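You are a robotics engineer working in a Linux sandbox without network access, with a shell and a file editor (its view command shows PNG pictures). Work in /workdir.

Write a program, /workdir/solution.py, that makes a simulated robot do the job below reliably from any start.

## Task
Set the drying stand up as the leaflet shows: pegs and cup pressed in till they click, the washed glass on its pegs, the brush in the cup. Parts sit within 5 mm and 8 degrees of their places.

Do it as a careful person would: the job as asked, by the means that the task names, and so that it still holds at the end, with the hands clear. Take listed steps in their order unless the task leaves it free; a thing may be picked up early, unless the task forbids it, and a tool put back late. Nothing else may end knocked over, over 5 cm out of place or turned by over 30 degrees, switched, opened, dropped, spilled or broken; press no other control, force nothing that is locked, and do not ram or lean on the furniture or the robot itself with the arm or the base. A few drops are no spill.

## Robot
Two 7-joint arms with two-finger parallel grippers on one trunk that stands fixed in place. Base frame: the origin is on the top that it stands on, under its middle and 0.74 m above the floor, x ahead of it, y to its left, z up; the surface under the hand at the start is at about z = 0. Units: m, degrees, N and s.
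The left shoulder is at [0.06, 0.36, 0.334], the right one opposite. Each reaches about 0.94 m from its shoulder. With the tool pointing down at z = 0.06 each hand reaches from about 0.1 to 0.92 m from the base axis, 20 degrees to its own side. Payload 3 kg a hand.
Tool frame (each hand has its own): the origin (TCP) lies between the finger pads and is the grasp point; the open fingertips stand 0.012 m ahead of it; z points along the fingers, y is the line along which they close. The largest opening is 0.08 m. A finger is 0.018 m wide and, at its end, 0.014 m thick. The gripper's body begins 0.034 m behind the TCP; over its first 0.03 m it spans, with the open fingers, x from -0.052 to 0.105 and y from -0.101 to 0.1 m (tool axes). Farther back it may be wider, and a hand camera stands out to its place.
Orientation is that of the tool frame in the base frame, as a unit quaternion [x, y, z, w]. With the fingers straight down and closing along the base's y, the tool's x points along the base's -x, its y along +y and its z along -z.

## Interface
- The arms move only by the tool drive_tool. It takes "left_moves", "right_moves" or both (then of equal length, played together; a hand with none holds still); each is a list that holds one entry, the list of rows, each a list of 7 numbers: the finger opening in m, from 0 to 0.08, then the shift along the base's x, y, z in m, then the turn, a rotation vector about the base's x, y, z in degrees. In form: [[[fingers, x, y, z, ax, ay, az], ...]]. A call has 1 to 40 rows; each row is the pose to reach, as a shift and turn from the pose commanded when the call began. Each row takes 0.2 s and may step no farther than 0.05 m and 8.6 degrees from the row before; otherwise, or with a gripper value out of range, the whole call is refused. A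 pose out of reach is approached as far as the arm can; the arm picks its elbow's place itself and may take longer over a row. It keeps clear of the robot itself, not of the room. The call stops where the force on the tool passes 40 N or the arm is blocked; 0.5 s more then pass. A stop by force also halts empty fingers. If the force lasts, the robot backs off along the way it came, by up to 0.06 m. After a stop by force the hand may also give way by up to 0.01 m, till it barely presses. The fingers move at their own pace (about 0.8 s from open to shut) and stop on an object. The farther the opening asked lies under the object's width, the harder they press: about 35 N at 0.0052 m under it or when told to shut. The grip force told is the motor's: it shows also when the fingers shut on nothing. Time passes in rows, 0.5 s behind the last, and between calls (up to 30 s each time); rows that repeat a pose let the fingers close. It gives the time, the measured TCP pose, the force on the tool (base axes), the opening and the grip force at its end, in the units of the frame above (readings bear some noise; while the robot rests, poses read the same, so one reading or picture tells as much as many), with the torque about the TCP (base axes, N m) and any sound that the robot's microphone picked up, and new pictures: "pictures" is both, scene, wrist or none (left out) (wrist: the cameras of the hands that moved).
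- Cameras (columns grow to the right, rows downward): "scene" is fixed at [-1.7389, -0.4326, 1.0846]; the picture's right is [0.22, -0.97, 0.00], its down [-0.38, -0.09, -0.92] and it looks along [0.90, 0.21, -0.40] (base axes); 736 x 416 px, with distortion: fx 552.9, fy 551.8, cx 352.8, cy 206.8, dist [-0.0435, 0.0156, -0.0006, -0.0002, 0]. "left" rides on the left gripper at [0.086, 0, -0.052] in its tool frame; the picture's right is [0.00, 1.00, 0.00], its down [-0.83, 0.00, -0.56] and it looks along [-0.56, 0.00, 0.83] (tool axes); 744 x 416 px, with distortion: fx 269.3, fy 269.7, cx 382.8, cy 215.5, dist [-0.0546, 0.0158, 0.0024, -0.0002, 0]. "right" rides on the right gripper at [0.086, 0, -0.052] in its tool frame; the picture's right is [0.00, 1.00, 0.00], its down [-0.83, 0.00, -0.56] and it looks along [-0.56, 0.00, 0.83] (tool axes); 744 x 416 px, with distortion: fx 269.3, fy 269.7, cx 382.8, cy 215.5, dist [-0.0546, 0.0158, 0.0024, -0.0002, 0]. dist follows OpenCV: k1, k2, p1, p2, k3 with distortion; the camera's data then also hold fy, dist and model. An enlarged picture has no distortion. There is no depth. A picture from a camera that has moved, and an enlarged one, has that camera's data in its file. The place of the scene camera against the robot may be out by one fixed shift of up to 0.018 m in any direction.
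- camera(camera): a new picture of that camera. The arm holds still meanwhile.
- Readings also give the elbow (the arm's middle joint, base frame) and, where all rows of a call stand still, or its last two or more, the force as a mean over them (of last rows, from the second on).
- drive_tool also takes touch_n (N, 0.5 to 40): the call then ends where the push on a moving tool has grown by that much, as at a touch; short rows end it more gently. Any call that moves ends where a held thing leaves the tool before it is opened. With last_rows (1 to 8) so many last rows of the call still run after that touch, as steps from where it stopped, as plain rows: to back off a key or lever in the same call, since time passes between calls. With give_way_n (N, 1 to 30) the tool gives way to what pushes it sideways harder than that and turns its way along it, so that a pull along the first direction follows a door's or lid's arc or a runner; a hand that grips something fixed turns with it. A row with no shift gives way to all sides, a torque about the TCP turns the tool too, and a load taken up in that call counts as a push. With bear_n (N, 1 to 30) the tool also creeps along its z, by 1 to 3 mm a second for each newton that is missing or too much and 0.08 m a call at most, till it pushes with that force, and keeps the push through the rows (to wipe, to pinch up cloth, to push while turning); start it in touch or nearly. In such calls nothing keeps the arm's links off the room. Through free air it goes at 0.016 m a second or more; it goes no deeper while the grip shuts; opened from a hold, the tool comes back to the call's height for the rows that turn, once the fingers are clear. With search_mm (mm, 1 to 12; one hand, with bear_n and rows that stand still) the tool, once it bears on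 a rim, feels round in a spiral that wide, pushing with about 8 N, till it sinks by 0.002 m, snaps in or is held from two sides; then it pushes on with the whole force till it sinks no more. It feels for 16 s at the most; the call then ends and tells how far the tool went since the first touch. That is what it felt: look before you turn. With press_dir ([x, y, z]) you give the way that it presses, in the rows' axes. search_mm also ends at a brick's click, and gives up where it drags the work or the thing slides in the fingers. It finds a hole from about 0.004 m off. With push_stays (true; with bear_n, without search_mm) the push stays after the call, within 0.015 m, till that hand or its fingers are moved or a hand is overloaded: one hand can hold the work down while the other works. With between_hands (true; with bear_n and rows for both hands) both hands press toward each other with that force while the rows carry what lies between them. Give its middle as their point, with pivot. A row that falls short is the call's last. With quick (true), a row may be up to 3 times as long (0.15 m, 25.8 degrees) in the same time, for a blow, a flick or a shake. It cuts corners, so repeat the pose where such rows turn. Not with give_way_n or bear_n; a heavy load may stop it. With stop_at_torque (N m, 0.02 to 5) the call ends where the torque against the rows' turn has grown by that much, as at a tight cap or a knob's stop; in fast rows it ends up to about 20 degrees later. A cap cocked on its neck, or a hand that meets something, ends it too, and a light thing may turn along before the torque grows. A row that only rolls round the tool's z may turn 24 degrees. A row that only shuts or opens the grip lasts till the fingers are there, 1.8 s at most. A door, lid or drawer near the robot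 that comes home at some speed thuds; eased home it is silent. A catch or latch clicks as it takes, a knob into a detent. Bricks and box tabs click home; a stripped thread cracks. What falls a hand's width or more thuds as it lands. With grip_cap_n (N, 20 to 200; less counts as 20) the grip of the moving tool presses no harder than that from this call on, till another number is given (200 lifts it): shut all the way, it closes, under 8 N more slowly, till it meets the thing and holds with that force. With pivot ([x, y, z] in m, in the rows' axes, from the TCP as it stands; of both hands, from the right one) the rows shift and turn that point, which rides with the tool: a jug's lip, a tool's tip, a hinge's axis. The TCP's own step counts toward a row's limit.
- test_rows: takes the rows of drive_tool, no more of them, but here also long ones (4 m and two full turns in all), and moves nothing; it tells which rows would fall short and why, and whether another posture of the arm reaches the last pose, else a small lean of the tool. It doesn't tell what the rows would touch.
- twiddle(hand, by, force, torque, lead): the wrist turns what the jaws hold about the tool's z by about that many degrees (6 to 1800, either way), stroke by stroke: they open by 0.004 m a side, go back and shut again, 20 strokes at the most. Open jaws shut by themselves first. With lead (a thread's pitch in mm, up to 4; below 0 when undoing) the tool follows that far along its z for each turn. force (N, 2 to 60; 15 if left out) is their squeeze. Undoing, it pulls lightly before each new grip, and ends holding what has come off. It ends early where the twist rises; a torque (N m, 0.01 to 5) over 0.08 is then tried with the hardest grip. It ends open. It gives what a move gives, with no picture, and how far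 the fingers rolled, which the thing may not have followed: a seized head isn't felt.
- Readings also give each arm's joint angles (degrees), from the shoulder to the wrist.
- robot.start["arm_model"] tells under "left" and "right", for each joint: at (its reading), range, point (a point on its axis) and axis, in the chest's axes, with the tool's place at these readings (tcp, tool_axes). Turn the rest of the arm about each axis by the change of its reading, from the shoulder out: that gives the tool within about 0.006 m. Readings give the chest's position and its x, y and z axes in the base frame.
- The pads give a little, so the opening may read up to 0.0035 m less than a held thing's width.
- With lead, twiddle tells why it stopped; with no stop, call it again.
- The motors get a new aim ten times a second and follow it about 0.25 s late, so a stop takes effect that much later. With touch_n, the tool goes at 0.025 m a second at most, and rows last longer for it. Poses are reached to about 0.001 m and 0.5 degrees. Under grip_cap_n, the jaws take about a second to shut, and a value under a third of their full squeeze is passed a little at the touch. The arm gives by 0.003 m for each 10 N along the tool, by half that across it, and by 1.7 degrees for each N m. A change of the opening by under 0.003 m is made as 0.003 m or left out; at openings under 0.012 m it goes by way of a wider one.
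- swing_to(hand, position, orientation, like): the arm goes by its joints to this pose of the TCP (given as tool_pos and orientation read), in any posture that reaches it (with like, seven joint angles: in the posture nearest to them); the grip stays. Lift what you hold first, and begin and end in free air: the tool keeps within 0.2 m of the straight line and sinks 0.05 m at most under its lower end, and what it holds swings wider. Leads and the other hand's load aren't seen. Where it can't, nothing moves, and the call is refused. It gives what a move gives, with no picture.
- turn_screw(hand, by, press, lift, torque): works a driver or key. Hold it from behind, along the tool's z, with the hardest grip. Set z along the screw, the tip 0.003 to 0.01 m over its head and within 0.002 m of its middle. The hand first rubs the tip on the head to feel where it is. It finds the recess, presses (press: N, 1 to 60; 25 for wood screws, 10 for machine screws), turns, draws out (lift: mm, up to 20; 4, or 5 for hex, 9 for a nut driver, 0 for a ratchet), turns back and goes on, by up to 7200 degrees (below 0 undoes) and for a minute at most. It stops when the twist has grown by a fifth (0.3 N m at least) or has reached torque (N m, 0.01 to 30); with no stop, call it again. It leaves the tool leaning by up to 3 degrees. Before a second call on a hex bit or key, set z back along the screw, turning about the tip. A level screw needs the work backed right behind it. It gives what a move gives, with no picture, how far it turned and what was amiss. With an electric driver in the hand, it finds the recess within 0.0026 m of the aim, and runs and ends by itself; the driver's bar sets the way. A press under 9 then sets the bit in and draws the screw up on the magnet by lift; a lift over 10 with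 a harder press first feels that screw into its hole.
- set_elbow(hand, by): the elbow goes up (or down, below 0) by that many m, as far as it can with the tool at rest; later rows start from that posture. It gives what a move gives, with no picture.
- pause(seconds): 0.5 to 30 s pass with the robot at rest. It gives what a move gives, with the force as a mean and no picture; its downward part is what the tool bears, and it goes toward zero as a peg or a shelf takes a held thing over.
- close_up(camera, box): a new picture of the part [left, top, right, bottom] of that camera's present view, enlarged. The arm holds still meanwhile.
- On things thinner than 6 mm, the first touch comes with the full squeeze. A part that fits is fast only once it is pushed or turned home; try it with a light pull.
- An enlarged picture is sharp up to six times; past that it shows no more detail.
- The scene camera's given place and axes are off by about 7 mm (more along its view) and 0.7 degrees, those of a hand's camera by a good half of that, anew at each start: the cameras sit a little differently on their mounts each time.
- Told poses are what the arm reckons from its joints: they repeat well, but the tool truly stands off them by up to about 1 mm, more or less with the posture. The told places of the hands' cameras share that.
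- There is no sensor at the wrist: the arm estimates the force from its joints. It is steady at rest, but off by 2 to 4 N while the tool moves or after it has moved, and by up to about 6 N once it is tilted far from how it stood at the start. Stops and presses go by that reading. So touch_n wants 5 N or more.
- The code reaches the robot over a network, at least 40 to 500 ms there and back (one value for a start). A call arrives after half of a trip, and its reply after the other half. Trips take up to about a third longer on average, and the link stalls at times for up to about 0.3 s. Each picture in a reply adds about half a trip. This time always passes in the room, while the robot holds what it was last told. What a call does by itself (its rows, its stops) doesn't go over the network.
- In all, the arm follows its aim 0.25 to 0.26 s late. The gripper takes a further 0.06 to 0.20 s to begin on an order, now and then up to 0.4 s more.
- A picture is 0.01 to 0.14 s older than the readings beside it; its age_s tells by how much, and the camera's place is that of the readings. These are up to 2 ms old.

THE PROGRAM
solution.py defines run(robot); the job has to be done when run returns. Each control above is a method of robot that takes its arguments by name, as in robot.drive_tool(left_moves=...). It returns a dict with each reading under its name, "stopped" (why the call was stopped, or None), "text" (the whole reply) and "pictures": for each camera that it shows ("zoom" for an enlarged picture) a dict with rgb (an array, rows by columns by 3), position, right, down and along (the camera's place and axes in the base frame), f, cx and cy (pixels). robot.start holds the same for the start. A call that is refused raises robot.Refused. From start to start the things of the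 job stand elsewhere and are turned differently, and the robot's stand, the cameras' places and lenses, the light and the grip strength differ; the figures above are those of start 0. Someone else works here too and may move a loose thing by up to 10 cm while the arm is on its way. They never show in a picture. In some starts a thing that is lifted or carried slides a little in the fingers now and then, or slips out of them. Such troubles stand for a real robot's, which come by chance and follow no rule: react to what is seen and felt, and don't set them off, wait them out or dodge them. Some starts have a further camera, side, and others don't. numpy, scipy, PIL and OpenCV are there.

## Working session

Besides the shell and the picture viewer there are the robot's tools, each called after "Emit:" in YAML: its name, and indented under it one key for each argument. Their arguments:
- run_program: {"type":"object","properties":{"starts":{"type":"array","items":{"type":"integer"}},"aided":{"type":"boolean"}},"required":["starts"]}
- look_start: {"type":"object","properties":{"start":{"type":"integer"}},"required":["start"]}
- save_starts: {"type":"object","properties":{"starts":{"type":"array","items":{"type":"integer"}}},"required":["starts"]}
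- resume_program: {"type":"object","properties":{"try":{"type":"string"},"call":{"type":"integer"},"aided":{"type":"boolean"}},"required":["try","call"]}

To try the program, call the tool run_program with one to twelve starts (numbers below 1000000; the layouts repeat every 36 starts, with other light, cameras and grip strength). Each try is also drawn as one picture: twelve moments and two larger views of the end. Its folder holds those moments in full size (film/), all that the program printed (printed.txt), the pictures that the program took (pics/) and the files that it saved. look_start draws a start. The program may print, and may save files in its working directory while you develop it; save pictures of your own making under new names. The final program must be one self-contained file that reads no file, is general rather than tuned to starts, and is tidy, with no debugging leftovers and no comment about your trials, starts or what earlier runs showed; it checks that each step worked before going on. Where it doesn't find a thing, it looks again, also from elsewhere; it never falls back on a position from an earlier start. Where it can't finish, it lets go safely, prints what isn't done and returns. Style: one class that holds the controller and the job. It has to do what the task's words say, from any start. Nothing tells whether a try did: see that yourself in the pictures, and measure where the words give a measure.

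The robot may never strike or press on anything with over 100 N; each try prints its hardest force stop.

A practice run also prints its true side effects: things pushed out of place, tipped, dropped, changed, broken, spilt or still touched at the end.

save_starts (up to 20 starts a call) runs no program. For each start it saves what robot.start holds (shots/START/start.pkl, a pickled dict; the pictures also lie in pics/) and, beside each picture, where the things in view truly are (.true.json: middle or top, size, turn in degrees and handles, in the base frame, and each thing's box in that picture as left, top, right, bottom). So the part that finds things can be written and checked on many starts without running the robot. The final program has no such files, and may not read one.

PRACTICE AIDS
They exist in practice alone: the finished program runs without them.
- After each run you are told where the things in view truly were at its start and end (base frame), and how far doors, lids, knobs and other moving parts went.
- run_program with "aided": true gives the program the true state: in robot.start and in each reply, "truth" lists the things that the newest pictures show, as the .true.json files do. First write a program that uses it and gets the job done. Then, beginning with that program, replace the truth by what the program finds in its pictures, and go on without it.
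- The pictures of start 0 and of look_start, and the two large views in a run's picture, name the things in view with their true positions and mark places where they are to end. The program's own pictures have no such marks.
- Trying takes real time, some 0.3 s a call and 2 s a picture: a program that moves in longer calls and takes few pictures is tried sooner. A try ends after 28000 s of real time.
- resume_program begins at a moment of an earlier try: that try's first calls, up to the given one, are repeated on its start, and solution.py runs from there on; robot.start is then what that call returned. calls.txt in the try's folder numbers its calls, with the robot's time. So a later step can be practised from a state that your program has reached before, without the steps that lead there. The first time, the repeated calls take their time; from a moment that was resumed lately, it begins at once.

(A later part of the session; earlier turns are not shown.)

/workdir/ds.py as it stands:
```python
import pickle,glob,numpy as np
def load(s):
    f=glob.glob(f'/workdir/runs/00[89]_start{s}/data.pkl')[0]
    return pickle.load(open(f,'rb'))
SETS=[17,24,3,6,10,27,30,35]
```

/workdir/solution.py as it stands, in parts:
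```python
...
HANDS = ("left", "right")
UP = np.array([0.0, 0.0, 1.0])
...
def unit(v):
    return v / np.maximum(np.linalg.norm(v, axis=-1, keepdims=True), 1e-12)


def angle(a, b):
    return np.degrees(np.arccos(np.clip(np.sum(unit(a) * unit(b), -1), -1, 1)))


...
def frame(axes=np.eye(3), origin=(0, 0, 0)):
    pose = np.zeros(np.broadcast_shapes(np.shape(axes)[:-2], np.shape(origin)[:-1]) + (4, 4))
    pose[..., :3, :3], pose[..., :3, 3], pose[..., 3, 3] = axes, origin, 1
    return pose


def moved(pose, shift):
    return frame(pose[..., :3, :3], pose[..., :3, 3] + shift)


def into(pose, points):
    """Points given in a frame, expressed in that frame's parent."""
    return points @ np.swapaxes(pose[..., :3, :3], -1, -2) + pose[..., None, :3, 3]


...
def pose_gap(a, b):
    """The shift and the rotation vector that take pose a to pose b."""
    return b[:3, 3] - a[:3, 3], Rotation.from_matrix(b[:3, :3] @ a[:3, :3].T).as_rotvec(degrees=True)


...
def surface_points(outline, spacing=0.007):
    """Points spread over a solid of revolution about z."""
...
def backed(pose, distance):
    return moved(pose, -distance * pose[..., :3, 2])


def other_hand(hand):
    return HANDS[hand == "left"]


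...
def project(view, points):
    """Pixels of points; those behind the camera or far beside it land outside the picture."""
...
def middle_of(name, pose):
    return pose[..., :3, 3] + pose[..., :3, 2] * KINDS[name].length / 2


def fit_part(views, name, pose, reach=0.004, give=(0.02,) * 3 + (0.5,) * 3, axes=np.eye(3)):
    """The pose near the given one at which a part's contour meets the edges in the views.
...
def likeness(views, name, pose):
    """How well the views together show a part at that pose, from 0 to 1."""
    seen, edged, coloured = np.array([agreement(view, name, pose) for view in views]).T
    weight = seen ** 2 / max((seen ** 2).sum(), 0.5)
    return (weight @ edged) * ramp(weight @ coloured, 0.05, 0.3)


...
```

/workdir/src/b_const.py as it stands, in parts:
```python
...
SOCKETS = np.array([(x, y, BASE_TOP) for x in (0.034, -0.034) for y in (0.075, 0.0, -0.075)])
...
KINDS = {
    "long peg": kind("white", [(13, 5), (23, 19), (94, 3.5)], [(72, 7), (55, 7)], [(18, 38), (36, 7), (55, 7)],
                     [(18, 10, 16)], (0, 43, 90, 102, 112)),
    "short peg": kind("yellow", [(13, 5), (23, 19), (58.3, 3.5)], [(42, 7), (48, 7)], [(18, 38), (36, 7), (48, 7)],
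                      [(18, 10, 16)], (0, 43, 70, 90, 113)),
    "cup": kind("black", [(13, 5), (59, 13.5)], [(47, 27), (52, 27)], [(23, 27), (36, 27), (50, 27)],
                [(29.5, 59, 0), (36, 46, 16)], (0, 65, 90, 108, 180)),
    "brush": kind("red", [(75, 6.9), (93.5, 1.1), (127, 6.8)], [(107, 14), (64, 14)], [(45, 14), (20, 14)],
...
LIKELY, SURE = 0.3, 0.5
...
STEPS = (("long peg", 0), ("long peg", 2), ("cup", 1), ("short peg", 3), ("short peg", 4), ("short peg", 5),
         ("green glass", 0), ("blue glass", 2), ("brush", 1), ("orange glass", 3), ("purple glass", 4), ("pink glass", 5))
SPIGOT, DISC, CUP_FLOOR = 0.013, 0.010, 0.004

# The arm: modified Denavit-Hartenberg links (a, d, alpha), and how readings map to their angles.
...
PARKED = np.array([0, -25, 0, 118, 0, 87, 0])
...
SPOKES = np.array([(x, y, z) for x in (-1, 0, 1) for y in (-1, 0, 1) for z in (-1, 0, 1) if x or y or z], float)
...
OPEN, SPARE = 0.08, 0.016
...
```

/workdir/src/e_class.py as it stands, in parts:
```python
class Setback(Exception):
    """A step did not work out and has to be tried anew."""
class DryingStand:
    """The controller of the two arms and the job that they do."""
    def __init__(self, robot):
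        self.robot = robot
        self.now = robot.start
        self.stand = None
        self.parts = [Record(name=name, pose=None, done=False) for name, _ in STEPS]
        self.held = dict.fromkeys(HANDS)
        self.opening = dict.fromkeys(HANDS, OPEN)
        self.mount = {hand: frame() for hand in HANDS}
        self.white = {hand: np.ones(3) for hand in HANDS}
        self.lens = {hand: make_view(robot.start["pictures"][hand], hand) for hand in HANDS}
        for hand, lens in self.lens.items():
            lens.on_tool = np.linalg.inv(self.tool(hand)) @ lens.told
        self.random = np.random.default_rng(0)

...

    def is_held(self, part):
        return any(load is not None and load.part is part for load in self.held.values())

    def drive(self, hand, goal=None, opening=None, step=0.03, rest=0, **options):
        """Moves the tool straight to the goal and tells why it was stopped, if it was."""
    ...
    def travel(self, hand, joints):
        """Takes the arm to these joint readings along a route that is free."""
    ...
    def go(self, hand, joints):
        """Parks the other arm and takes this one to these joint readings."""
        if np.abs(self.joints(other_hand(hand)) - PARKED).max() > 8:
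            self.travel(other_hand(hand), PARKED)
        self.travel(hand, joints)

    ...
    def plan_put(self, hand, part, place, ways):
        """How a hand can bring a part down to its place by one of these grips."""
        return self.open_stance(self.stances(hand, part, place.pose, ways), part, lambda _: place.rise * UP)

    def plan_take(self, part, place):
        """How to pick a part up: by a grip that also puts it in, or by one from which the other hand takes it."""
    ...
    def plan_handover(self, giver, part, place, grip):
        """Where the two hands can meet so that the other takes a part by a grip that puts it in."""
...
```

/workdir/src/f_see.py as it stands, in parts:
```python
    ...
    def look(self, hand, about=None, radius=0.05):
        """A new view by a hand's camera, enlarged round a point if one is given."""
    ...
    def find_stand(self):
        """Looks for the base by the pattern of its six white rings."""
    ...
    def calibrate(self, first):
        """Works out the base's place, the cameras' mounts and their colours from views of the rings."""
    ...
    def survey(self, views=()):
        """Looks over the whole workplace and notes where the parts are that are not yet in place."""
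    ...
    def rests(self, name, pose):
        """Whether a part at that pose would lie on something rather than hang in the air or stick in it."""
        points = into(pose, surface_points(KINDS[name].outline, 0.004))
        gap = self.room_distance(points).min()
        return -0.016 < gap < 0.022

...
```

```bash
cd /workdir; cat src/f_see.py; cat ex6.py; cat offl.py; cat t_plan.py
```

```text
    # ----- Seeing -----

    def look(self, hand, about=None, radius=0.05):
        """A new view by a hand's camera, enlarged round a point if one is given."""
        if about is None:
            picture = self.robot.camera(camera=hand)["pictures"][hand]
        else:
            lens = self.lens[hand]
            lens.pose = self.tool(hand) @ lens.on_tool @ self.mount[hand]
            pixels, size = project(lens, about + radius * unit(SPOKES)), np.array(lens.rgb.shape[1::-1])
            half = size / 2 * np.clip((np.ptp(pixels, axis=0) / size).max(), 0.25, 1)
            middle = np.clip((pixels.min(0) + pixels.max(0)) / 2, half, size - half)
            box = np.r_[middle - half, middle + half].astype(int).tolist()
            picture = self.robot.close_up(camera=hand, box=box)["pictures"]["zoom"]
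        view = make_view(picture, hand)
        view.bodies = {h: (link_frames(h, self.joints(h)), self.tool(h), self.now[h + "_gripper_width"]) for h in HANDS}
        return self.develop(view)

    def develop(self, view):
        """Corrects a view's pose and colours, and marks what the robot itself hides in it."""
        view.pose = view.told @ self.mount[view.hand]
        view.tone, view.cue = np.float32(view.rgb * self.white[view.hand] @ OPPONENTS.T), (None, None)
        view.free[:] = 1
        for _, tool, opening in view.bodies.values():
            for box in hand_boxes(opening)[len(HAND_BOXES):]:
                blot(view.free, view, into(tool, box_edge_points(box[None] + [[-0.001], [0.001]])))
        view.ground = view.free.copy()
        balls, radii = arm_balls(view.bodies[other_hand(view.hand)][0])
        for *middle, radius in np.vstack([np.column_stack([balls, radii]), MAST_BALLS[:8]]):
            blot(view.ground, view, middle + radius * unit(SPOKES))
        for hand in HANDS:
            blot(view.ground, view, ARM_FOOT[hand] + FOOT_HULL)
        if self.stand is not None:
            top = LEAFLET_FOOT + (LEAFLET_TOP - BOARD_TOP) * np.tan(np.radians(LEAFLET_LEAN))
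            corners = [(x, y * LEAFLET_HALF, z) for x, z in ((LEAFLET_FOOT, BOARD_TOP), (top, LEAFLET_TOP)) for y in (-1.02, 1.02)]
            blot(view.ground, view, into(self.stand, np.linspace(corners[:2], corners[2:], 8).reshape(-1, 3)))
        return view

    def view_from(self, hand, target, distance, yaws, slants=(0,), sides=(0,)):
        """Moves a camera over a point and looks; None if it cannot get there."""
        cost, joints = self.plan_view(hand, target, distance, yaws, slants, sides)
        if not np.isfinite(cost):
            return None
        self.go(hand, joints)
        return self.look(hand)

    def find_stand(self):
        """Looks for the base by the pattern of its six white rings."""
        for hand, x, y in (("left", 0.32, 0), ("right", 0.32, 0), ("left", 0.36, 0.15), ("right", 0.36, -0.15)):
            view = self.view_from(hand, np.array([x, y, BASE_TOP]), 0.42, (0, 20, -20))
            if view is not None:
                score, stand = match_sockets(view, np.array([x, y]), 0.3)
                if score > 0.6:
                    self.stand = stand
                    return view
        raise Setback("the base was not found")

    def calibrate(self, first):
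        """Works out the base's place, the cameras' mounts and their colours from views of the rings."""
        views = [first]
        for hand in HANDS:
            for yaw, slant in ((-80, -20), (0, 0), (80, -20)):
                views.append(self.view_from(hand, self.stand[:3, 3] + BASE_TOP * UP, 0.24, (yaw,), (slant,), (yaw,)))
        views, sightings = [view for view in views if view is not None], []
        for view in views:
            rings = [(socket, ring_middle(view, guess, 0.018)) for socket, guess in zip(SOCKETS, into(self.stand, SOCKETS))]
            rings = np.array([ring for ring in rings if ring[1] is not None])
            if len(rings) > 2:
                sightings.append((view, rings[:, 0], project(view, rings[:, 1])))
        if any(sum(view.hand == hand for view, _, _ in sightings) < 2 for hand in HANDS):
            raise Setback("the sockets are not in plain view")
        rough = self.stand

        def misses(values):
            self.stand = rough @ frame(turn(2, values[2]), np.r_[values[:2] / 1000, 0])
            for hand, mount in zip(HANDS, values[3:].reshape(2, 6)):
                self.mount[hand] = frame(Rotation.from_rotvec(mount[3:], degrees=True).as_matrix(), mount[:3] / 1000)
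            terms = [values[3:] / np.tile((4, 4, 6, 0.4, 0.4, 0.4), 2)]
            for view, sockets, pixels in sightings:
                view.pose = view.told @ self.mount[view.hand]
                miss = (project(view, into(self.stand, sockets)) - pixels) / view.focal * view.pose[2, 3]
                terms += [(miss - miss.mean(0)).ravel() / 0.00008, miss.mean(0) / 0.0004]
            return np.concatenate(terms)

        misses(least_squares(misses, np.zeros(15), method="lm").x)
        board = plan_grid(np.add(BOARD[0], 0.01), (LEAFLET_FOOT - 0.01, BOARD[1][1]), BOARD_TOP, 0.01).reshape(-1, 3)
        board = into(self.stand, board[box_distance(board, *BASE) > 0.02])
        for hand in HANDS:
            pixels = [(view, project(view, board)) for view in views if view.hand == hand]
            colour = np.median(np.concatenate([sample(view.rgb, at[in_picture(view, at)]) for view, at in pixels]), 0)
            self.white[hand] = BOARD_COLOUR * colour.mean() / colour
        return [self.develop(view) for view in views]

    def survey(self, views=()):
        """Looks over the whole workplace and notes where the parts are that are not yet in place."""
        views, sides = list(views), np.arange(0, 360, 45)
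        missing = list(KINDS)
        for targets, distance in SURVEYS:
            for hand, sign in (("right", -1), ("left", 1)):
                for x, y in targets:
                    target = into(self.stand, np.array([(x, sign * y, 0)]))[0]
                    view = self.view_from(hand, target, distance, np.arange(-60, 61, 20), (0, 8, 16), sides)
                    views += [view] if view is not None else []
            for name in list(missing):
                loose = [part for part in self.parts if part.name == name and not part.done and not self.is_held(part)]
                guesses = [part.pose for part in loose if part.pose is not None]
                if name == "brush":
                    guesses.append(self.stand @ frame(origin=(*BRUSH_HOLDER[:2], BOARD_TOP)))
                found = self.find(views, name, len(loose), guesses) if loose else []
                for part, match in zip_longest(loose, found):
                    part.pose = match and match[1]
                if len(found) == len(loose) and all(score > SURE for score, _ in found):
                    missing.remove(name)
            if not missing:
                return
            views = []

    def resting_poses(self, name, place):
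        """Poses of a part that rests with its middle over a place, at all its tilts and turns."""
        tilts, turns = np.array([(tilt, around) for tilt in KINDS[name].tilts
                                 for around in range(0, 360, 360 if tilt % 180 == 0 else 12)]).T
        poses = frame(turn(2, turns) @ turn(1, tilts))
        poses = moved(poses, np.r_[place[:2], 0] - middle_of(name, poses))
        points = out_of(self.stand, into(poses, surface_points(KINDS[name].outline, 0.01)))
        ground = np.max([(box_distance(points * (1, 1, 0), *box) < -0.004) * box[1][2] for box in (BOARD, BASE)], 0)
        return moved(poses, (ground - points[..., 2]).max(-1)[:, None] * UP)

    def rests(self, name, pose):
        """Whether a part at that pose would lie on something rather than hang in the air or stick in it."""
        points = into(pose, surface_points(KINDS[name].outline, 0.004))
        gap = self.room_distance(points).min()
        return -0.016 < gap < 0.022

    def spots(self, views, name):
        """The places where the views show a part's colour, likeliest first, each with its best view."""
        local = plan_grid((-0.42, -0.62), (0.33, 0.6), 0.022, 0.003)
        grid = into(self.stand, local)
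        ground = grid[..., 0] > -0.03
        alike = {"cup": [(x, y, r + 0.005) for x, y, r, _ in HOLDERS + [BRUSH_HOLDER]],
                 "long peg": [(x, y, RING_RADIUS + 0.005) for x, y, _ in SOCKETS]}.get(name, [])
        alike += [(*out_of(self.stand, part.pose[None, :3, 3])[0, :2], 0.028) for part in self.parts if part.done]
        for x, y, radius in alike:
            ground &= np.hypot(local[..., 0] - x, local[..., 1] - y) > radius
        votes, seen = np.zeros(ground.shape), []
        for view in views:
            pixels = project(view, grid)
            seen.append(in_picture(view, pixels) & (sample(view.ground, pixels) > 0) & ground)
            cue = sample(colour_cue(view, KINDS[name].colour), pixels) * seen[-1]
            if name == "cup":
                cue *= np.where(box_distance(local, *BASE) < 0.008, 0.1, 1)
            votes += np.sqrt(blur(cue, 3)) * seen[-1]
        votes = (votes / np.maximum(np.sum(seen, 0), 1)) ** 2
        while votes.max() > 0.03:
            at = np.unravel_index(votes.argmax(), votes.shape)
            about = grid[at] + 0.04 * unit(SPOKES)
            merit = [sees[at] * in_picture(view, project(view, about)).mean() ** 2 / np.linalg.norm(view.pose[:3, 3] - grid[at])
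                     for view, sees in zip(views, seen)]
            yield grid[at], views[np.argmax(merit)]
            votes[np.linalg.norm(grid - grid[at], axis=-1) < 0.035] = 0

    def find(self, views, name, count, guesses):
        """The likeness and pose of up to that many loose parts of a kind that the views show, best first."""
        length, found = KINDS[name].length, []
        placed = [(1, part.pose) for part in self.parts if part.done]

        def weigh(pose):
            seeing = [view for view in views if in_picture(view, project(view, middle_of(name, pose)))]
            if seeing:
                pose = fit_part(seeing, name, pose, 0.005)
                found.append((likeness(seeing, name, pose) * self.rests(name, pose), pose))
                found.sort(key=lambda match: -match[0])
                found[:] = [match for i, match in enumerate(found) if all(
                    np.linalg.norm(middle_of(name, match[1]) - middle_of(name, pose)) > 0.02 for _, pose in placed + found[:i])]

        for pose in guesses:
            weigh(pose)
        for place, view in islice(self.spots(views, name), 8 + 4 * count):
            sure = [middle_of(name, pose) for score, pose in found if score > SURE]
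            if len(sure) >= count:
                break
            if all(np.linalg.norm((middle - place)[:2]) > length / 3 for middle in sure):
                for pose in scan(view, name, self.resting_poses(name, place), 0.012 + 0.45 * length, 4):
                    weigh(fit_part([view], name, pose, 0.005, (0.02, 0.02, 0.005, 0.3, 0.3, 0.3)))
        return [match for match in found[:count] if match[0] > LIKELY]


import pickle,time,resource
def run(robot):
    J=DryingStand(robot);t0=time.time();VS=[];look=J.look;T={}
    def spy(*a,**k):
        v=look(*a,**k);VS.append(Record(**{k:x for k,x in vars(v).items() if k in('hand','told','dist','rgb','focal','middle','bodies')}));return v
    J.look=spy
    try:
        for h in HANDS: J.drive(h,opening=0.014)
        J.travel('right',PARKED)
        J.survey(J.calibrate(J.find_stand()))
    finally:
        pickle.dump(dict(views=VS,stand=J.stand,mount=J.mount,white=J.white,parts=J.parts,start=robot.start),open('data.pkl','wb'))
        print('real',round(time.time()-t0),round(time.process_time()),'MB',resource.getrusage(0).ru_maxrss//1024,len(VS),[p.name for p in J.parts if p.pose is None])
import json,glob,pickle,time,sys
exec(''.join(open(f).read() for f in sorted(glob.glob('/workdir/src/[a-h]_*.py'))))
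np.set_printoptions(precision=3,suppress=True,linewidth=200)
NM={'long white peg':'long peg','short yellow peg':'short peg','black brush cup':'cup','red stem brush':'brush'}
def kname(n): return NM.get(n) or (n.split()[0]+' glass' if 'glass' in n else None)
def things(s):
    th={}
    for f in glob.glob(f'/workdir/shots/{s%36}/pics/*.true.json'):
        for t in json.load(open(f))['things']: th[(t['name'],tuple(t['centre']))]=t
    return list(th.values())
def tpose(t,sign=-1):
    az=np.radians(t['yaw']+90*sign);tl=np.radians(t['tilt']);a=np.array([np.cos(az)*np.sin(tl),np.sin(az)*np.sin(tl),np.cos(tl)])
    return axis_frame(np.array(t['centre'])-a*KINDS[kname(t['name'])].length/2,a)
def fake(s,sign=-1):
    st=pickle.load(open(f'/workdir/shots/{s}/start.pkl','rb'))
    J=DryingStand(Record(start=st));th=things(s)
    c=[t for t in th if 'board' in t['name']][0]['centre'];J.stand=frame(origin=(c[0]-0.11,c[1],0))
    J.parts=[Record(name=kname(t['name']),pose=tpose(t,1 if 20<t['tilt']<50 else sign),done=False) for t in th if kname(t['name'])]
    return J
from offl import *
import resource
def place(J,n,k):
    z={'long peg':-SPIGOT,'short peg':-SPIGOT,'cup':-SPIGOT,'brush':CUP_FLOOR}.get(n,DISC)
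    rise=0.045 if z<0 else 0.07 if n=='brush' else 0.1 if k<3 else 0.06
    return Record(pose=J.stand@frame(origin=SOCKETS[k]+z*UP),rise=rise)
def fixsign(J,s):
    for p,t in zip(J.parts,[t for t in things(s) if kname(t['name'])]):
        p.pose=min([tpose(t,g) for g in (-1,1)],key=lambda q:abs(J.room_distance(into(q,surface_points(KINDS[p.name].outline,0.004))).min())+(0.001 if q[2,2]>0.3 and 0 else 0))
if __name__=='__main__':
  for s in [int(a) for a in sys.argv[1:]]:
    J=fake(s);out=[];t0=time.time()
    for n,k in STEPS:
        pl=place(J,n,k);c=[(J.plan_take(p,pl),p) for p in J.parts if p.name==n and not p.done]
        if not c: out.append(n[:3]+' absent');continue
        ok=[x for x in c if x[0]]
        if ok:
            st,p=min(ok,key=lambda x:x[0].cost);lean=round((np.degrees(np.arctan2(-st.grip.pose[0,2],-st.grip.pose[2,2]))))
            out.append(f"{n[:3]} {st.hand[0]}{'D' if st.final else 'H'}{lean}:{st.cost:.1f}")
        else:
            p=c[0][1];out.append(f'{n[:3]} NONE@{p.pose[:3,3]}')
        p.done=True;p.pose=pl.pose
    print(s,round(time.time()-t0),' '.join(out),resource.getrusage(0).ru_maxrss//1024,flush=True)
```

```bash
cd /workdir; ls start0/pics; cat tab.txt | head -60; cat viz.py; ls runs | tail
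```

```text
000_left.json
000_left.png
000_right.json
000_right.png
000_scene.json
000_scene.png
== start 0 scene [-1.7389 -0.4326  1.0846] 552.9 (416, 736, 3) wrist 269.3 (416, 744, 3) False [0.5219, 0.2607, 0.3343] [0.5647, -0.297, 0.2743]
    black brush cup [0.133, 0.213, 0.013]  y 19.0 t 90 [0.0, 0.026] 
    blue glass mouth tube [0.443, -0.285, 0.054]  y -130.0 t 0 [0.011, 0.097] 
    blue work board [0.415, 0.052, 0.021]  y -90.0 t 0 [0.0, 0.041] 
    drying stand leaflet [0.572, 0.052, 0.144]  y -90.0 t 0 [0.011, 0.276] 
    green glass downstem [0.391, -0.246, 0.057]  y 154.0 t 0 [0.011, 0.103] 
    long white peg [0.258, 0.292, 0.024]  y -178.0 t 102 [-0.004, 0.052] 
    orange glass bowl [0.281, -0.226, 0.035]  y -143.0 t 0 [0.011, 0.059] 
    pink glass bowl [0.322, -0.103, 0.034]  y -130.0 t 0 [0.011, 0.056] 
    purple glass reducer [0.355, -0.181, 0.036]  y 125.0 t 0 [0.011, 0.061] 
    red stem brush [0.225, -0.138, 0.075]  y -90.0 t 0 [0.011, 0.139] 
    short yellow peg [0.158, 0.169, 0.03]  y -96.0 t 90 [0.011, 0.048] 
    short yellow peg [0.177, 0.066, 0.03]  y -85.0 t 90 [0.011, 0.048] 
    short yellow peg [0.426, 0.44, 0.019]  y -25.0 t 90 [0.0, 0.037] 
    slate drying base [0.305, 0.052, 0.021]  y -90.0 t 0 [0.011, 0.031] 
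== start 1 scene [-0.088   0.0063  0.8676] 316.3 (416, 736, 3) wrist 269.3 (416, 744, 3) True [0.5312, 0.2014, 0.3334] [0.4975, -0.2678, 0.3544]
    black brush cup [0.219, 0.291, 0.024]  y 100.0 t 90 [0.011, 0.037] 
    blue glass mouth tube [0.495, -0.128, 0.054]  y -96.0 t 0 [0.011, 0.097] 
    blue work board [0.465, 0.002, 0.021]  y -90.0 t 0 [0.0, 0.041] 
    drying stand leaflet [0.622, 0.002, 0.144]  y -90.0 t 0 [0.011, 0.276] 
    green glass downstem [0.447, -0.293, 0.057]  y 121.0 t 0 [0.011, 0.103] 
    long white peg [0.402, 0.31, 0.024]  y -145.0 t 102 [-0.004, 0.052] 
    long white peg [0.447, 0.233, 0.024]  y 106.0 t 102 [-0.004, 0.052] 
    orange glass bowl [0.383, -0.252, 0.035]  y 100.0 t 0 [0.011, 0.059] 
    pink glass bowl [0.217, -0.195, 0.034]  y 91.0 t 0 [0.011, 0.056] 
    purple glass reducer [0.161, -0.219, 0.012]  y 92.0 t 90 [-0.005, 0.028] 
    red stem brush [0.275, -0.188, 0.075]  y -90.0 t 0 [0.011, 0.139] 
    short yellow peg [0.149, 0.186, 0.024]  y 87.0 t 43 [-0.01, 0.058] 
    short yellow peg [0.332, 0.262, 0.03]  y -86.0 t 90 [0.011, 0.048] 
    short yellow peg [0.468, 0.391, 0.019]  y -169.0 t 90 [0.0, 0.037] 
    slate drying base [0.355, 0.002, 0.021]  y -90.0 t 0 [0.011, 0.031] 
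== start 2 scene [-0.0861 -0.0073  0.8693] 332.6 (416, 736, 3) wrist 269.3 (416, 744, 3) True [0.4914, 0.2118, 0.3008] [0.5872, -0.2553, 0.2891]
    black brush cup [0.411, 0.394, 0.013]  y -102.0 t 90 [0.0, 0.026] 
    blue glass mouth tube [0.358, -0.222, 0.054]  y -30.0 t 0 [0.011, 0.097] 
    blue work board [0.465, 0.002, 0.021]  y -90.0 t 0 [0.0, 0.041] 
    drying stand leaflet [0.622, 0.002, 0.144]  y -90.0 t 0 [0.011, 0.276] 
    green glass downstem [0.25, -0.237, 0.057]  y -1.0 t 0 [0.011, 0.103] 
    long white peg [0.453, 0.166, 0.024]  y 23.0 t 102 [-0.005, 0.052] 
    long white peg [0.484, 0.046, 0.026]  y 65.0 t 98 [0.001, 0.051] 
    orange glass bowl [0.515, -0.35, 0.035]  y -115.0 t 0 [0.011, 0.059] 
    pink glass bowl [0.224, -0.31, 0.034]  y -17.0 t 0 [0.011, 0.056] 
    purple glass reducer [0.45, -0.388, 0.012]  y -2.0 t 90 [-0.005, 0.028] 
    red stem brush [0.275, -0.188, 0.075]  y -90.0 t 0 [0.011, 0.139] 
    short yellow peg [0.206, 0.273, 0.019]  y 93.0 t 90 [0.0, 0.037] 
    short yellow peg [0.253, 0.361, 0.03]  y -118.0 t 90 [0.011, 0.048] 
    short yellow peg [0.344, 0.377, 0.014]  y -81.0 t 113 [-0.015, 0.043] 
    slate drying base [0.355, 0.002, 0.021]  y -90.0 t 0 [0.011, 0.031] 
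== start 3 scene [-0.0919 -0.0123  0.8654] 307.5 (416, 736, 3) wrist 269.3 (416, 744, 3) True [0.5611, 0.1431, 0.2711] [0.4447, -0.2838, 0.333]
    black brush cup [0.129, 0.214, 0.013]  y -20.0 t 91 [-0.006, 0.032] 
    blue glass mouth tube [0.18, -0.249, 0.054]  y 31.0 t 0 [0.011, 0.097] 
    blue work board [0.415, -0.048, 0.021]  y -90.0 t 0 [0.0, 0.041] 
    drying stand leaflet [0.572, -0.048, 0.144]  y -90.0 t 0 [0.011, 0.276] 
    green glass downstem [0.283, -0.343, 0.057]  y 80.0 t 0 [0.011, 0.103] 
    long white peg [0.323, 0.316, 0.017]  y 44.0 t 93 [-0.004, 0.038] 
    long white peg [0.424, 0.33, 0.017]  y 51.0 t 93 [-0.004, 0.038] 
    orange glass bowl [0.439, -0.325, 0.035]  y 97.0 t 0 [0.011, 0.059] 
    pink glass bowl [0.434, -0.387, 0.034]  y 15.0 t 0 [0.011, 0.056] 
    purple glass reducer [0.358, -0.387, 0.036]  y -9.0 t 0 [0.011, 0.061] 
    red stem brush [0.225, -0.238, 0.075]  y -90.0 t 0 [0.011, 0.139] 
    short yellow peg [0.287, 0.164, 0.03]  y -117.0 t 90 [0.011, 0.048] 
from offl import *
from ds import *
from PIL import Image
CAL=pickle.load(open('tmp/cal.pkl','rb'));COL=pickle.load(open('tmp/col.pkl','rb'))
def getview(s,v):
    V=make_view(v['pic'],v['hand']);V.pose=V.told@CAL[s][v['hand']];b=np.nanmean([x[2] for x in COL['board'] if x[:2]==(s,v['hand'])],0)
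    develop(V,BOARD_COLOUR/b*b.mean());hide(V,v['tool'],hand_boxes(v['opening'])[len(HAND_BOXES):])
    return V
def draw(V,items,sc=1,crop=None,size=None):
    im=cv2.resize(V.rgb,None,fx=sc,fy=sc,interpolation=cv2.INTER_CUBIC);allp=[]
    for name,pose,col in items:
        p,o,ok=contour(V,name,pose,0.0012 if sc*V.focal[0]>600 else 0.002)
        px=(project(V,p[ok])+0.5)*sc-0.5;allp.append(px)
        for q in px: cv2.circle(im,tuple(np.int32(np.clip(q,-9999,9999)*16)),10,col,-1,cv2.LINE_AA,4)
    if crop:
        a=np.concatenate(allp);c=(a.min(0)+a.max(0))/2;r=max(np.ptp(a,axis=0))/2*crop+4
        im=cv2.warpAffine(im,np.array([[1,0,r-c[0]],[0,1,r-c[1]]])*size/2/r,(size,size),flags=cv2.INTER_AREA if size<2*r else cv2.INTER_LINEAR)
    return im
def sheet(ims,cols,out):
    h=max(i.shape[0] for i in ims);w=max(i.shape[1] for i in ims);W=np.zeros((h*((len(ims)+cols-1)//cols),w*cols,3),np.uint8)
    for k,i in enumerate(ims): W[k//cols*h:k//cols*h+i.shape[0],k%cols*w:k%cols*w+i.shape[1]]=i
    Image.fromarray(W).save(out)
009_start27
009_start3
009_start30
009_start34
009_start35
009_start6
009_start7
010_start36
010_start37
010_start38
```

View /workdir/start0/pics/000_left.png

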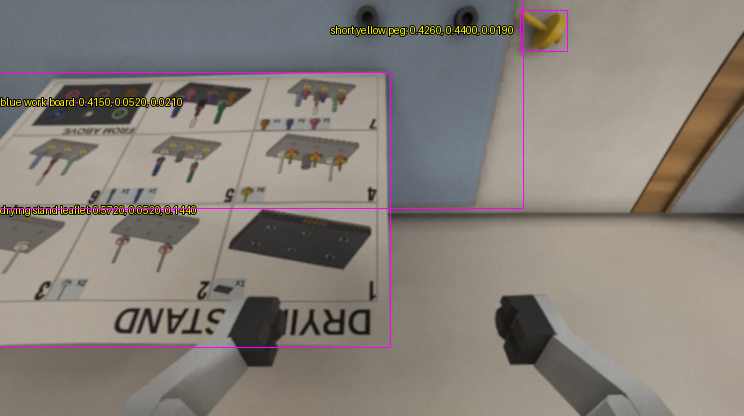

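```bash
cd /workdir; python3 - <<'E'
import re
s=open('src/b_const.py').read()
s=s.replace("[(29.5, 59, 0), (36, 46, 16)]","[(29.5, 59, 0)]")
s=s.replace('''SPIGOT, DISC, CUP_FLOOR = 0.013, 0.010, 0.004
''','''SEATS = dict.fromkeys(KINDS, 0.010) | {"long peg": -0.013, "short peg": -0.013, "cup": -0.013, "brush": 0.004}
''')
open('src/b_const.py','w').write(s)
s=open('src/e_class.py').read()
s=s.replace("Record(name=name, pose=None, done=False) for name, _ in STEPS]","Record(name=name, pose=None, done=False) for name, _ in STEPS]\n        self.filled = {}")
s=s.replace('''    def is_held(self, part):''','''    def width(self, hand):
        return self.now[hand + "_gripper_width"]

    def is_held(self, part):''')
open('src/e_class.py','w').write(s)
E
cat > src/g_job.py <<'E'

    # ----- Handling -----

    def place(self, name, socket):
        """Where a part belongs, what carries it there, and how far above its place it begins to go in."""
        support = self.filled.get(socket)
        entry = (SEATS[support.name] + KINDS[support.name].length if support else 0) - SEATS[name]
        return Record(pose=self.stand @ frame(origin=SOCKETS[socket] + SEATS[name] * UP), socket=socket,
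                      support=support, entry=entry, rise=entry + (0.025 if support else 0.047))

    def grip_of(self, hand):
        load = self.held[hand]
        return Record(pose=np.linalg.inv(load.pose), width=load.width, cost=0)

    def close_on(self, hand, part, goal, shift, width):
        """Comes in to the goal from the shifted pose and shuts the fingers on the part there."""
        opening = self.opening[hand]
        self.drive(hand, moved(goal, shift))
        self.drive(hand, goal, touch_n=7)
        if np.linalg.norm(pose_gap(self.tool(hand), goal)[0]) < 0.003:
            self.drive(hand, opening=0, rest=3, grip_cap_n=20 if "glass" in part.name else 200)
            if -0.0045 < self.width(hand) - width < 0.002:
                pose = np.linalg.inv(self.tool(hand)) @ part.pose
                self.held[hand] = Record(part=part, pose=pose, width=width)
                return
            self.drive(hand, opening=opening)
        self.drive(hand, moved(goal, shift))
        raise Setback(f"the {hand} hand did not get hold of the {part.name}")

    def check_load(self, hand, about=None):
        """Makes sure that the hand still has its part, and measures how that sits in the fingers."""
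        load, tool = self.held[hand], self.tool(hand)
        name = load.part.name
        if self.width(hand) < load.width - 0.0045:
            self.held[hand], load.part.pose = None, None
            raise Setback(f"the {name} has left the {hand} hand")
        pose = tool @ load.pose
        points = into(pose, surface_points(KINDS[name].outline, 0.01))
        view = self.look(hand, points if about is None else np.vstack([points, about]))
        pose = fit_part([view], name, pose, 0.004, (0.004, 0.002, 0.004, 0.03, 0.15, 0.03), tool[:3, :3])
        load.pose, load.part.pose = np.linalg.inv(tool) @ pose, pose
        return view

    def take(self, part, stance):
        """Picks a part up from where it rests."""
        hand, planned = stance.hand, part.pose
        self.drive(hand, opening=stance.opening)
        self.go(hand, stance.over)
        view = self.look(hand)
        part.pose = fit_part([view], part.name, planned, 0.004, (0.003, 0.003, 0.001, 0.05, 0.05, 0.1))
        if likeness([view], part.name, part.pose) < LIKELY:
            raise Setback(f"the {part.name} is no longer where it was")
        goal = part.pose @ np.linalg.inv(planned) @ stance.pose
        self.close_on(hand, part, goal, stance.shift, stance.grip.width)
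        self.drive(hand, moved(goal, stance.shift), step=0.012)
        self.check_load(hand)

    def hand_over(self, giver, place):
        """Passes a part to the other hand, which takes it by a grip that puts it in."""
        taker, load = other_hand(giver), self.held[giver]
        part = load.part
        meeting = self.plan_handover(giver, part, place, self.grip_of(giver))
        if meeting is None:
            raise Setback(f"the hands cannot pass the {part.name}")
        self.go(giver, meeting.give)
        self.drive(taker, opening=meeting.grip.width + SPARE)
        self.travel(taker, meeting.over)
        self.check_load(giver)
        view = self.look(taker, into(part.pose, surface_points(KINDS[part.name].outline, 0.01)))
        part.pose = fit_part([view], part.name, part.pose, 0.004, (0.002,) * 3 + (0.03,) * 3)
        self.close_on(taker, part, part.pose @ meeting.grip.pose, 0.06 * part.pose[:3, 2], meeting.grip.width)
        self.drive(giver, opening=load.width + SPARE)
        self.held[giver] = None
        self.drive(giver, backed(self.tool(giver), 0.09))
        self.check_load(taker)

    def aim(self, hand, target, height):
        """The tool pose that has the held part upright at that height over the target."""
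        tool = self.tool(hand)
        pose = tool @ self.held[hand].pose
        spin = Rotation.align_vectors([UP], [pose[:3, 2]])[0].as_matrix()
        return frame(spin @ pose[:3, :3], target + height * UP) @ np.linalg.inv(self.held[hand].pose)

    def put(self, hand, place):
        """Brings the held part over its place, puts it in and lets go."""
        part = self.held[hand].part
        stance = self.plan_put(hand, part, place, [self.grip_of(hand)])
        if stance is None:
            raise Setback(f"the {part.name} cannot be put in as it is held")
        self.go(hand, stance.over)
        target = place.pose[:3, 3]
        self.check_load(hand, target + place.entry * UP + 0.012 * SPOKES)
        self.drive(hand, self.aim(hand, target, place.entry + 0.004), step=0.015)
        self.check_load(hand, target + place.entry * UP + 0.012 * SPOKES)
        self.drive(hand, self.aim(hand, target, place.entry + 0.003))
        if place.support:
            self.drive(hand, self.aim(hand, target, -0.003), touch_n=5)
        else:
            self.drive(hand, rest=3, bear_n=30, search_mm=4, press_dir=[0, 0, -1])
        self.drive(hand, opening=stance.opening)
        self.held[hand] = None
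        self.drive(hand, moved(self.tool(hand), stance.shift), step=0.015)
        view = self.look(hand, into(place.pose, surface_points(KINDS[part.name].outline, 0.01)))
        part.pose = fit_part([view], part.name, place.pose, 0.004)
        part.done = True
        self.filled[place.socket] = part

    def step(self, name, socket):
        place = self.place(name, socket)
        loose = [part for part in self.parts if part.name == name and not part.done and part.pose is not None]
        offers = [(stance, part) for part in loose if (stance := self.plan_take(part, place))]
        if not offers:
            raise Setback(f"no {name} can be taken")
        stance, part = min(offers, key=lambda offer: offer[0].cost)
        hand = stance.hand
        self.take(part, stance)
        if not stance.final:
            self.hand_over(hand, place)
            hand = other_hand(hand)
        self.put(hand, place)

    def get_ready(self):
        for hand in HANDS:
            self.drive(hand, opening=0.014)
        self.travel("right", PARKED)
        self.survey(self.calibrate(self.find_stand()))
E
python3 - <<'E'
s=open('/workdir/src/f_see.py').read()
s=s.replace('''def look(self, hand, about=None, radius=0.05):
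        """A new view by a hand's camera, enlarged round a point if one is given."""''','''def look(self, hand, about=None):
        """A new view by a hand's camera, enlarged round some points if they are given."""''')
s=s.replace("project(lens, about + radius * unit(SPOKES)), np","project(lens, (about[:, None] + 0.012 * unit(SPOKES)).reshape(-1, 3)), np")
s=s.replace('self.now[h + "_gripper_width"]) for h in HANDS}','self.width(h)) for h in HANDS}')
open('/workdir/src/f_see.py','w').write(s)
E
cat > dev.py <<'E'


import pickle,time,resource,traceback,re as _re
np.set_printoptions(precision=1,suppress=True,linewidth=200)
NM={'long white peg':'long peg','short yellow peg':'short peg','black brush cup':'cup','red stem brush':'brush'}
def kname(n): return NM.get(n) or (n.split()[0]+' glass' if 'glass' in n else None)
class Spy:
    def __init__(s,robot): s.r=robot;s.start=robot.start;s.Refused=robot.Refused;s.n=0;s.truth=robot.start.get('truth');s.verbose=False
    def __getattr__(s,k):
        f=getattr(s.r,k)
        def g(**a):
            s.n+=1;r=f(**a)
            if r.get('truth'): s.truth=r['truth']
            h='left' if 'left_moves' in a else 'right' if 'right_moves' in a else a.get('hand')
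            opts={k:v for k,v in a.items() if k not in('left_moves','right_moves','position','orientation','like','hand')}
            extra=[l for l in r['text'].split('\n') if not _re.match(r'(left_|right_|time_s|chest|truth)',l)]
            if k=='drive_tool' and (opts or r['stopped']) or (h and r['stopped']) or s.verbose or any('sound' in l for l in extra):
                print(f"   [{s.n}] {k} {h} {opts} t={r.get('time_s')}",*([np.array(r[h+'_tool_pos'])*1000,'F',r[h+'_ft_force'],'w',r[h+'_gripper_width'],r[h+'_grip_force']] if h else []),' | '.join(extra)[:400],flush=True)
            return r
        return g
def err(J,name,pose,axes=np.eye(3)):
    ts=[t for t in J.robot.truth or [] if kname(t['name'])==name]
    if not ts or pose is None: return 'no truth'
    m=middle_of(name,pose);t=min(ts,key=lambda t:np.linalg.norm(m-t['centre']))
    return f"err {(m-t['centre'])@axes*1000} tilt {angle(pose[:3,2],UP):.1f}/{t['tilt']}"
def dev(robot):
    J=DryingStand(Spy(robot));J.VS=[];look=J.look
    def spy(*a,**k):
        v=look(*a,**k);J.last=v
        r=Record(**{k:x for k,x in vars(v).items() if k in('hand','told','dist','focal','middle','bodies')})
        r.png=cv2.imencode('.png',v.rgb)[1];r.truth=J.robot.truth;r.call=J.robot.n;r.held={h:l and (l.part.name,l.pose,l.width) for h,l in J.held.items()}
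        r.parts=[(p.name,p.pose,p.done) for p in J.parts];r.stand=J.stand;r.caller=traceback.extract_stack()[-2].name
        J.VS.append(r);return v
    J.look=spy
    def wrap(name,before=None,after=None):
        f=getattr(J,name)
        def g(*a,**k):
            t=time.process_time()
            if before: print(f'[{J.robot.n}]',name,before(*a,**k),flush=True)
            try: r=f(*a,**k)
            except Setback as e:
                if before: print(f'[{J.robot.n}]  SETBACK in',name,e,flush=True)
                raise
            if after: print(f'[{J.robot.n}]  ',name,after(r,*a,**k),flush=True)
            return r
        setattr(J,name,g)
    def lean(p): return round(np.degrees(np.arctan2(-p[0,2],-p[2,2])))
    def load(r,h,*a,**k):
        l=J.held[h];n=l.part.name;g=np.linalg.inv(l.pose)
        return f"{h} like {likeness([J.last],n,l.part.pose):.2f} {err(J,n,l.part.pose,J.tool(h)[:3,:3])} foot {l.pose[:3,3]*1000} axis {np.degrees(l.pose[:3,2])}"
    wrap('check_load',after=load)
    wrap('step',before=lambda n,s:f'===== {n} {s} cpu {time.process_time():.0f}')
    wrap('take',before=lambda p,st:f"{st.hand} final={st.final} w={st.grip.width} h={st.grip.pose[2,3]:.3f} lean={lean(st.grip.pose)} cost={st.cost:.1f} open={st.opening:.3f} at {p.pose[:3,3]*1000}")
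    wrap('close_on',before=lambda h,p,*a:f"{h} like {likeness([J.last],p.name,p.pose):.2f} {err(J,p.name,p.pose)}")
    wrap('hand_over',before=lambda *a:'')
    wrap('put',before=lambda h,pl:f'{h} {pl.pose[:3,3]*1000}',after=lambda r,h,pl:(lambda p:f"like {likeness([J.last],p.name,p.pose):.2f} fit-place {(p.pose-pl.pose)[:3,3]*1000} place {err(J,p.name,pl.pose)}")(J.filled[pl.socket]))
    return J
def save(J):
    pickle.dump(dict(views=J.VS,stand=J.stand,mount=J.mount,white=J.white,parts=J.parts,start=J.robot.start),open('data.pkl','wb'))
    print('cpu',round(time.process_time()),'MB',resource.getrusage(0).ru_maxrss//1024,'views',len(J.VS),'calls',J.robot.n)
E
cat > ex7.py <<'E'
def run(robot):
    J=dev(robot)
    try:
        J.get_ready()
        for n,s in STEPS: J.step(n,s)
    except Setback as e: print('END',e)
    finally: save(J)
E
cat src/[a-h]_*.py dev.py ex7.py > solution.py; python3 -c "import solution"; grep -n "== start" tab.txt | awk '{print $3}' | head -0; sed -n '/== start 1 /,/== start 2 /p' tab.txt | wc -l
```

```text
17
```

Emit:
run_program:
  starts: [1]
  aided: true

```text
start 1: the program ran to its end; ended at 211 s after 110 calls; force stops 0; side effects: ds cup is still touched; picture: runs/011_start1/film.png
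truly, at the start (base frame, m): green glass downstem middle [0.447, -0.293, 0.057], turned 121.0 degrees; blue glass mouth tube middle [0.495, -0.128, 0.054], turned -96.0 degrees; orange glass bowl middle [0.383, -0.252, 0.035], turned 100.0 degrees; purple glass reducer middle [0.161, -0.219, 0.012], turned 92.0 degrees; pink glass bowl middle [0.217, -0.195, 0.034], turned 91.0 degrees; red stem brush middle [0.275, -0.188, 0.075], turned -90.0 degrees; long white peg middle [0.447, 0.233, 0.024], turned 106.0 degrees; long white peg middle [0.402, 0.31, 0.024], turned -145.0 degrees; short yellow peg middle [0.332, 0.262, 0.03], turned -86.0 degrees; short yellow peg middle [0.149, 0.186, 0.024], turned 87.0 degrees; short yellow peg middle [0.468, 0.391, 0.019], turned -169.0 degrees; black brush cup middle [0.219, 0.291, 0.024], turned 100.0 degrees; drying stand leaflet middle [0.622, 0.002, 0.144], turned -90.0 degrees; blue work board middle [0.465, 0.002, 0.021], turned -90.0 degrees; slate drying base middle [0.355, 0.002, 0.021], turned -90.0 degrees
truly, at the end (base frame, m): green glass downstem middle [0.447, -0.293, 0.057], turned 121.0 degrees; blue glass mouth tube middle [0.495, -0.128, 0.054], turned -96.0 degrees; orange glass bowl middle [0.383, -0.252, 0.035], turned 100.0 degrees; purple glass reducer middle [0.161, -0.219, 0.012], turned 92.0 degrees; pink glass bowl middle [0.217, -0.195, 0.034], turned 91.0 degrees; red stem brush middle [0.275, -0.188, 0.075], turned -90.0 degrees; long white peg middle [0.389, 0.077, 0.066], turned 15.0 degrees; long white peg middle [0.389, -0.073, 0.066], turned 179.0 degrees; short yellow peg middle [0.332, 0.262, 0.03], turned -86.0 degrees; short yellow peg middle [0.149, 0.186, 0.024], turned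 87.0 degrees; short yellow peg middle [0.468, 0.391, 0.019], turned -169.0 degrees; black brush cup middle [0.252, 0.086, 0.148], turned 155.0 degrees; slate drying base middle [0.355, 0.002, 0.021], turned -90.0 degrees; blue work board middle [0.465, 0.002, 0.021], turned -90.0 degrees; drying stand leaflet middle [0.622, 0.002, 0.144], turned -90.0 degrees
| head pan, tilt: [5.0, 64.7]
[76]   check_load left like 0.77 err [-0.3 -0.1  1. ] tilt 75.2/75 foot [-1.3  0.2 76.1] axis [  0.4  -0.1 -57.3]
[76] put left [389.5 -73.   18. ]
[82]   check_load left like 0.85 err [-0.5  0.6  0.5] tilt 0.2/0 foot [-1.   0.8 75.7] axis [  0.2  -0.1 -57.3]
[84]   check_load left like 0.90 err [-0.4 -0.3  0.9] tilt 0.2/0 foot [-1.3 -0.1 75.3] axis [  0.3  -0.  -57.3]
   [86] drive_tool left {'bear_n': 30, 'search_mm': 4, 'press_dir': [0, 0, -1]} t=159.2 [388.9 -73.5  93.4] F [0.3, 1.4, 1.9] w 0.0061 42.3 left joints allow a turn about the tool's z of: [210.0, -190.0] | the left tool went since the first touch: [0.0001, -0.0009, -0.0091] | head pan, tilt: [5.0, 64.7] | heard: snap | stopped in row 4 (left hand): it sank and bears again, or is held from two sides; the commanded pose is now the measured one
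[89]   put like 0.95 fit-place [-0.4 -0.2 -0.4] place err [ 0.5 -0.  -1. ] tilt 0.0/0
[89] step ===== cup 1 cpu 20
[89] take right final=False w=0.027 h=0.036 lean=90 cost=5.5 open=0.043 at [190.6 285.6  23.7]
[94] close_on right like 0.87 err [ 0.8 -0.6 -0.5] tilt 89.7/90
   [96] drive_tool right {'touch_n': 7} t=180.7 [225.4 292.6  29.6] F [1.7, -0.2, 2.0] w 0.0426 0.1 right joints allow a turn about the tool's z of: [80.0, -10.0] | head pan, tilt: [5.0, 64.7]
   [97] drive_tool right {'grip_cap_n': 200} t=182.8 [225.4 292.5  29.5] F [1.6, -0.1, 2.4] w 0.0256 42.9 right joints allow a turn about the tool's z of: [80.0, -10.0] | head pan, tilt: [5.0, 64.7]
[99]   check_load right like 0.57 err [ 0.3 -0.3  0.2] tilt 90.1/90 foot [-35.3  -0.2   6.1] axis [57.3  0.   0.6]
[99] hand_over 
[104]   check_load right like 0.56 err [-0.4  0.6  0.2] tilt 75.3/75 foot [-35.6   0.3   5.5] axis [57.3  0.1  0.8]
[105] close_on left like 0.62 err [-0.2 -0.8 -0.6] tilt 75.0/75
   [107] drive_tool left {'touch_n': 7} t=200.5 [260.6 102.1 151.8] F [1.9, 3.3, -1.1] w 0.043 0.1 left joints allow a turn about the tool's z of: [230.0, -170.0] | head pan, tilt: [5.0, 64.7]
   [108] drive_tool left {'grip_cap_n': 200} t=206.9 [261.2 101.8 152.5] F [2.8, 1.5, 2.3] w 0.0306 43.3 left joints allow a turn about the tool's z of: [230.0, -170.0] | head pan, tilt: [5.0, 64.7]
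[110]  SETBACK in close_on the left hand did not get hold of the cup
[110]  SETBACK in hand_over the left hand did not get hold of the cup
[110]  SETBACK in step the left hand did not get hold of the cup
END the left hand did not get hold of the cup
cpu 24 MB 232 views 31 calls 110
```

```bash
cd /workdir; sed -e 's/[a-z]* joints allow a turn[^|]*|//; s/head pan, tilt: [^|]*|\?//' runs/011_start1/printed.txt | head -40; ls runs/011_start1/pics | tail -22
```

```text
[27] step ===== long peg 0 cpu 10
[27] take left final=False w=0.007 h=0.036 lean=-90 cost=4.4 open=0.023 at [403.1 220.3  33.8]
[30] close_on left like 0.94 err [-0.1 -0.2 -0.1] tilt 101.9/102
   [32] drive_tool left {'touch_n': 7} t=62.3 [437.6 230.2  31.4] F [-0.3, 0.5, 1.3] w 0.0232 0.0  
   [33] drive_tool left {'grip_cap_n': 200} t=64.3 [437.6 230.3  31.6] F [-0.2, 0.5, 1.4] w 0.0056 42.9  
[35]   check_load left like 0.92 err [ 0.4 -0.2 -0.3] tilt 102.0/102 foot [36.1 -0.2  5.5] axis [-57.3   0.1   0.1]
[35] hand_over 
[39]   check_load left like 0.83 err [ 0.4 -0.4  0.2] tilt 75.1/75 foot [35.7  0.4  6. ] axis [-57.3   0.1   0.1]
[40] close_on right like 0.00 err [-0.3  0.5  0.2] tilt 75.2/75
   [42] drive_tool right {'touch_n': 7} t=81.4 [ 350.4 -126.2  159.1] F [0.2, -2.0, -1.7] w 0.0226 0.1  
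   [43] drive_tool right {'grip_cap_n': 200} t=83.4 [ 350.6 -126.2  159.1] F [1.2, -1.8, -1.7] w 0.0061 43.0  
[46]   check_load right like 0.25 err [-1.5 -0.4  0.9] tilt 74.5/75 foot [-0.9 -0.2 75.6] axis [ -0.6   0.  -57.3]
[46] put right [389.4  77.   18. ]
[50]   check_load right like 0.84 err [-0.4 -0.2  0.2] tilt 0.5/1 foot [ 0.  -1.2 75. ] axis [ -0.4   0.  -57.3]
[52]   check_load right like 0.90 err [-0.4 -0.1  0.5] tilt 0.2/0 foot [-0.2 -0.3 74.9] axis [ -0.3   0.1 -57.3]
   [54] drive_tool right {'bear_n': 30, 'search_mm': 4, 'press_dir': [0, 0, -1]} t=102.0 [389.3  77.6  93.2] F [-0.1, -0.3, 2.1] w 0.0061 43.0  the right tool went since the first touch: [-0.0004, 0.0008, -0.0087] |  heard: snap | stopped in row 4 (right hand): it sank and bears again, or is held from two sides; the commanded pose is now the measured one
[57]   put like 0.93 fit-place [ 0.4  0.3 -0. ] place err [ 0.4 -0.  -1. ] tilt 0.0/0
[57] step ===== long peg 2 cpu 16
[57] take right final=False w=0.038 h=0.017 lean=-105 cost=4.9 open=0.046 at [429.2 272.1  33.8]
[60] close_on right like 0.89 err [ 1.1 -0.4 -0.2] tilt 102.0/102
   [62] drive_tool right {'touch_n': 7} t=116.5 [419.2 286.2  33. ] F [-0.1, 0.0, -0.5] w 0.0461 0.0  
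   [63] drive_tool right {'grip_cap_n': 200} t=118.3 [419.3 286.2  32.9] F [0.0, 0.2, -0.3] w 0.0365 42.5  
[65]   check_load right like 0.57 err [ 0.4 -0.4  0.3] tilt 101.9/102 foot [16.6 -0.6 -1.5] axis [-55.3   0.4  14.8]
[65] hand_over 
[69]   check_load right like 0.20 err [ 0.1  0.2 -1. ] tilt 74.7/75 foot [16.6 -0.2 -1.4] axis [-55.4   0.2  14.7]
[70] close_on left like 0.80 err [-0.8 -1.3  0.1] tilt 74.9/75
   [72] drive_tool left {'touch_n': 7} t=136.0 [350.3 125.8 159. ] F [1.0, 1.8, -0.4] w 0.0226 0.1  
   [73] drive_tool left {'grip_cap_n': 200} t=138.1 [350.1 126.  158.9] F [0.3, 2.2, 0.2] w 0.0061 43.0  
[76]   check_load left like 0.77 err [-0.3 -0.1  1. ] tilt 75.2/75 foot [-1.3  0.2 76.1] axis [  0.4  -0.1 -57.3]
[76] put left [389.5 -73.   18. ]
[82]   check_load left like 0.85 err [-0.5  0.6  0.5] tilt 0.2/0 foot [-1.   0.8 75.7] axis [  0.2  -0.1 -57.3]
[84]   check_load left like 0.90 err [-0.4 -0.3  0.9] tilt 0.2/0 foot [-1.3 -0.1 75.3] axis [  0.3  -0.  -57.3]
   [86] drive_tool left {'bear_n': 30, 'search_mm': 4, 'press_dir': [0, 0, -1]} t=159.2 [388.9 -73.5  93.4] F [0.3, 1.4, 1.9] w 0.0061 42.3  the left tool went since the first touch: [0.0001, -0.0009, -0.0091] |  heard: snap | stopped in row 4 (left hand): it sank and bears again, or is held from two sides; the commanded pose is now the measured one
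[89]   put like 0.95 fit-place [-0.4 -0.2 -0.4] place err [ 0.5 -0.  -1. ] tilt 0.0/0
[89] step ===== cup 1 cpu 20
[89] take right final=False w=0.027 h=0.036 lean=90 cost=5.5 open=0.043 at [190.6 285.6  23.7]
[94] close_on right like 0.87 err [ 0.8 -0.6 -0.5] tilt 89.7/90
   [96] drive_tool right {'touch_n': 7} t=180.7 [225.4 292.6  29.6] F [1.7, -0.2, 2.0] w 0.0426 0.1  
   [97] drive_tool right {'grip_cap_n': 200} t=182.8 [225.4 292.5  29.5] F [1.6, -0.1, 2.4] w 0.0256 42.9  
[99]   check_load right like 0.57 err [ 0.3 -0.3  0.2] tilt 90.1/90 foot [-35.3  -0.2   6.1] axis [57.3  0.   0.6]
081_zoom.json
081_zoom.png
086_zoom.json
086_zoom.png
087_zoom.json
087_zoom.png
095_zoom.json
095_zoom.png
102_zoom.json
102_zoom.png
104_zoom.json
104_zoom.png
110_zoom.json
110_zoom.png
116_right.json
116_right.png
122_zoom.json
122_zoom.png
128_zoom.json
128_zoom.png
129_zoom.json
129_zoom.png
```

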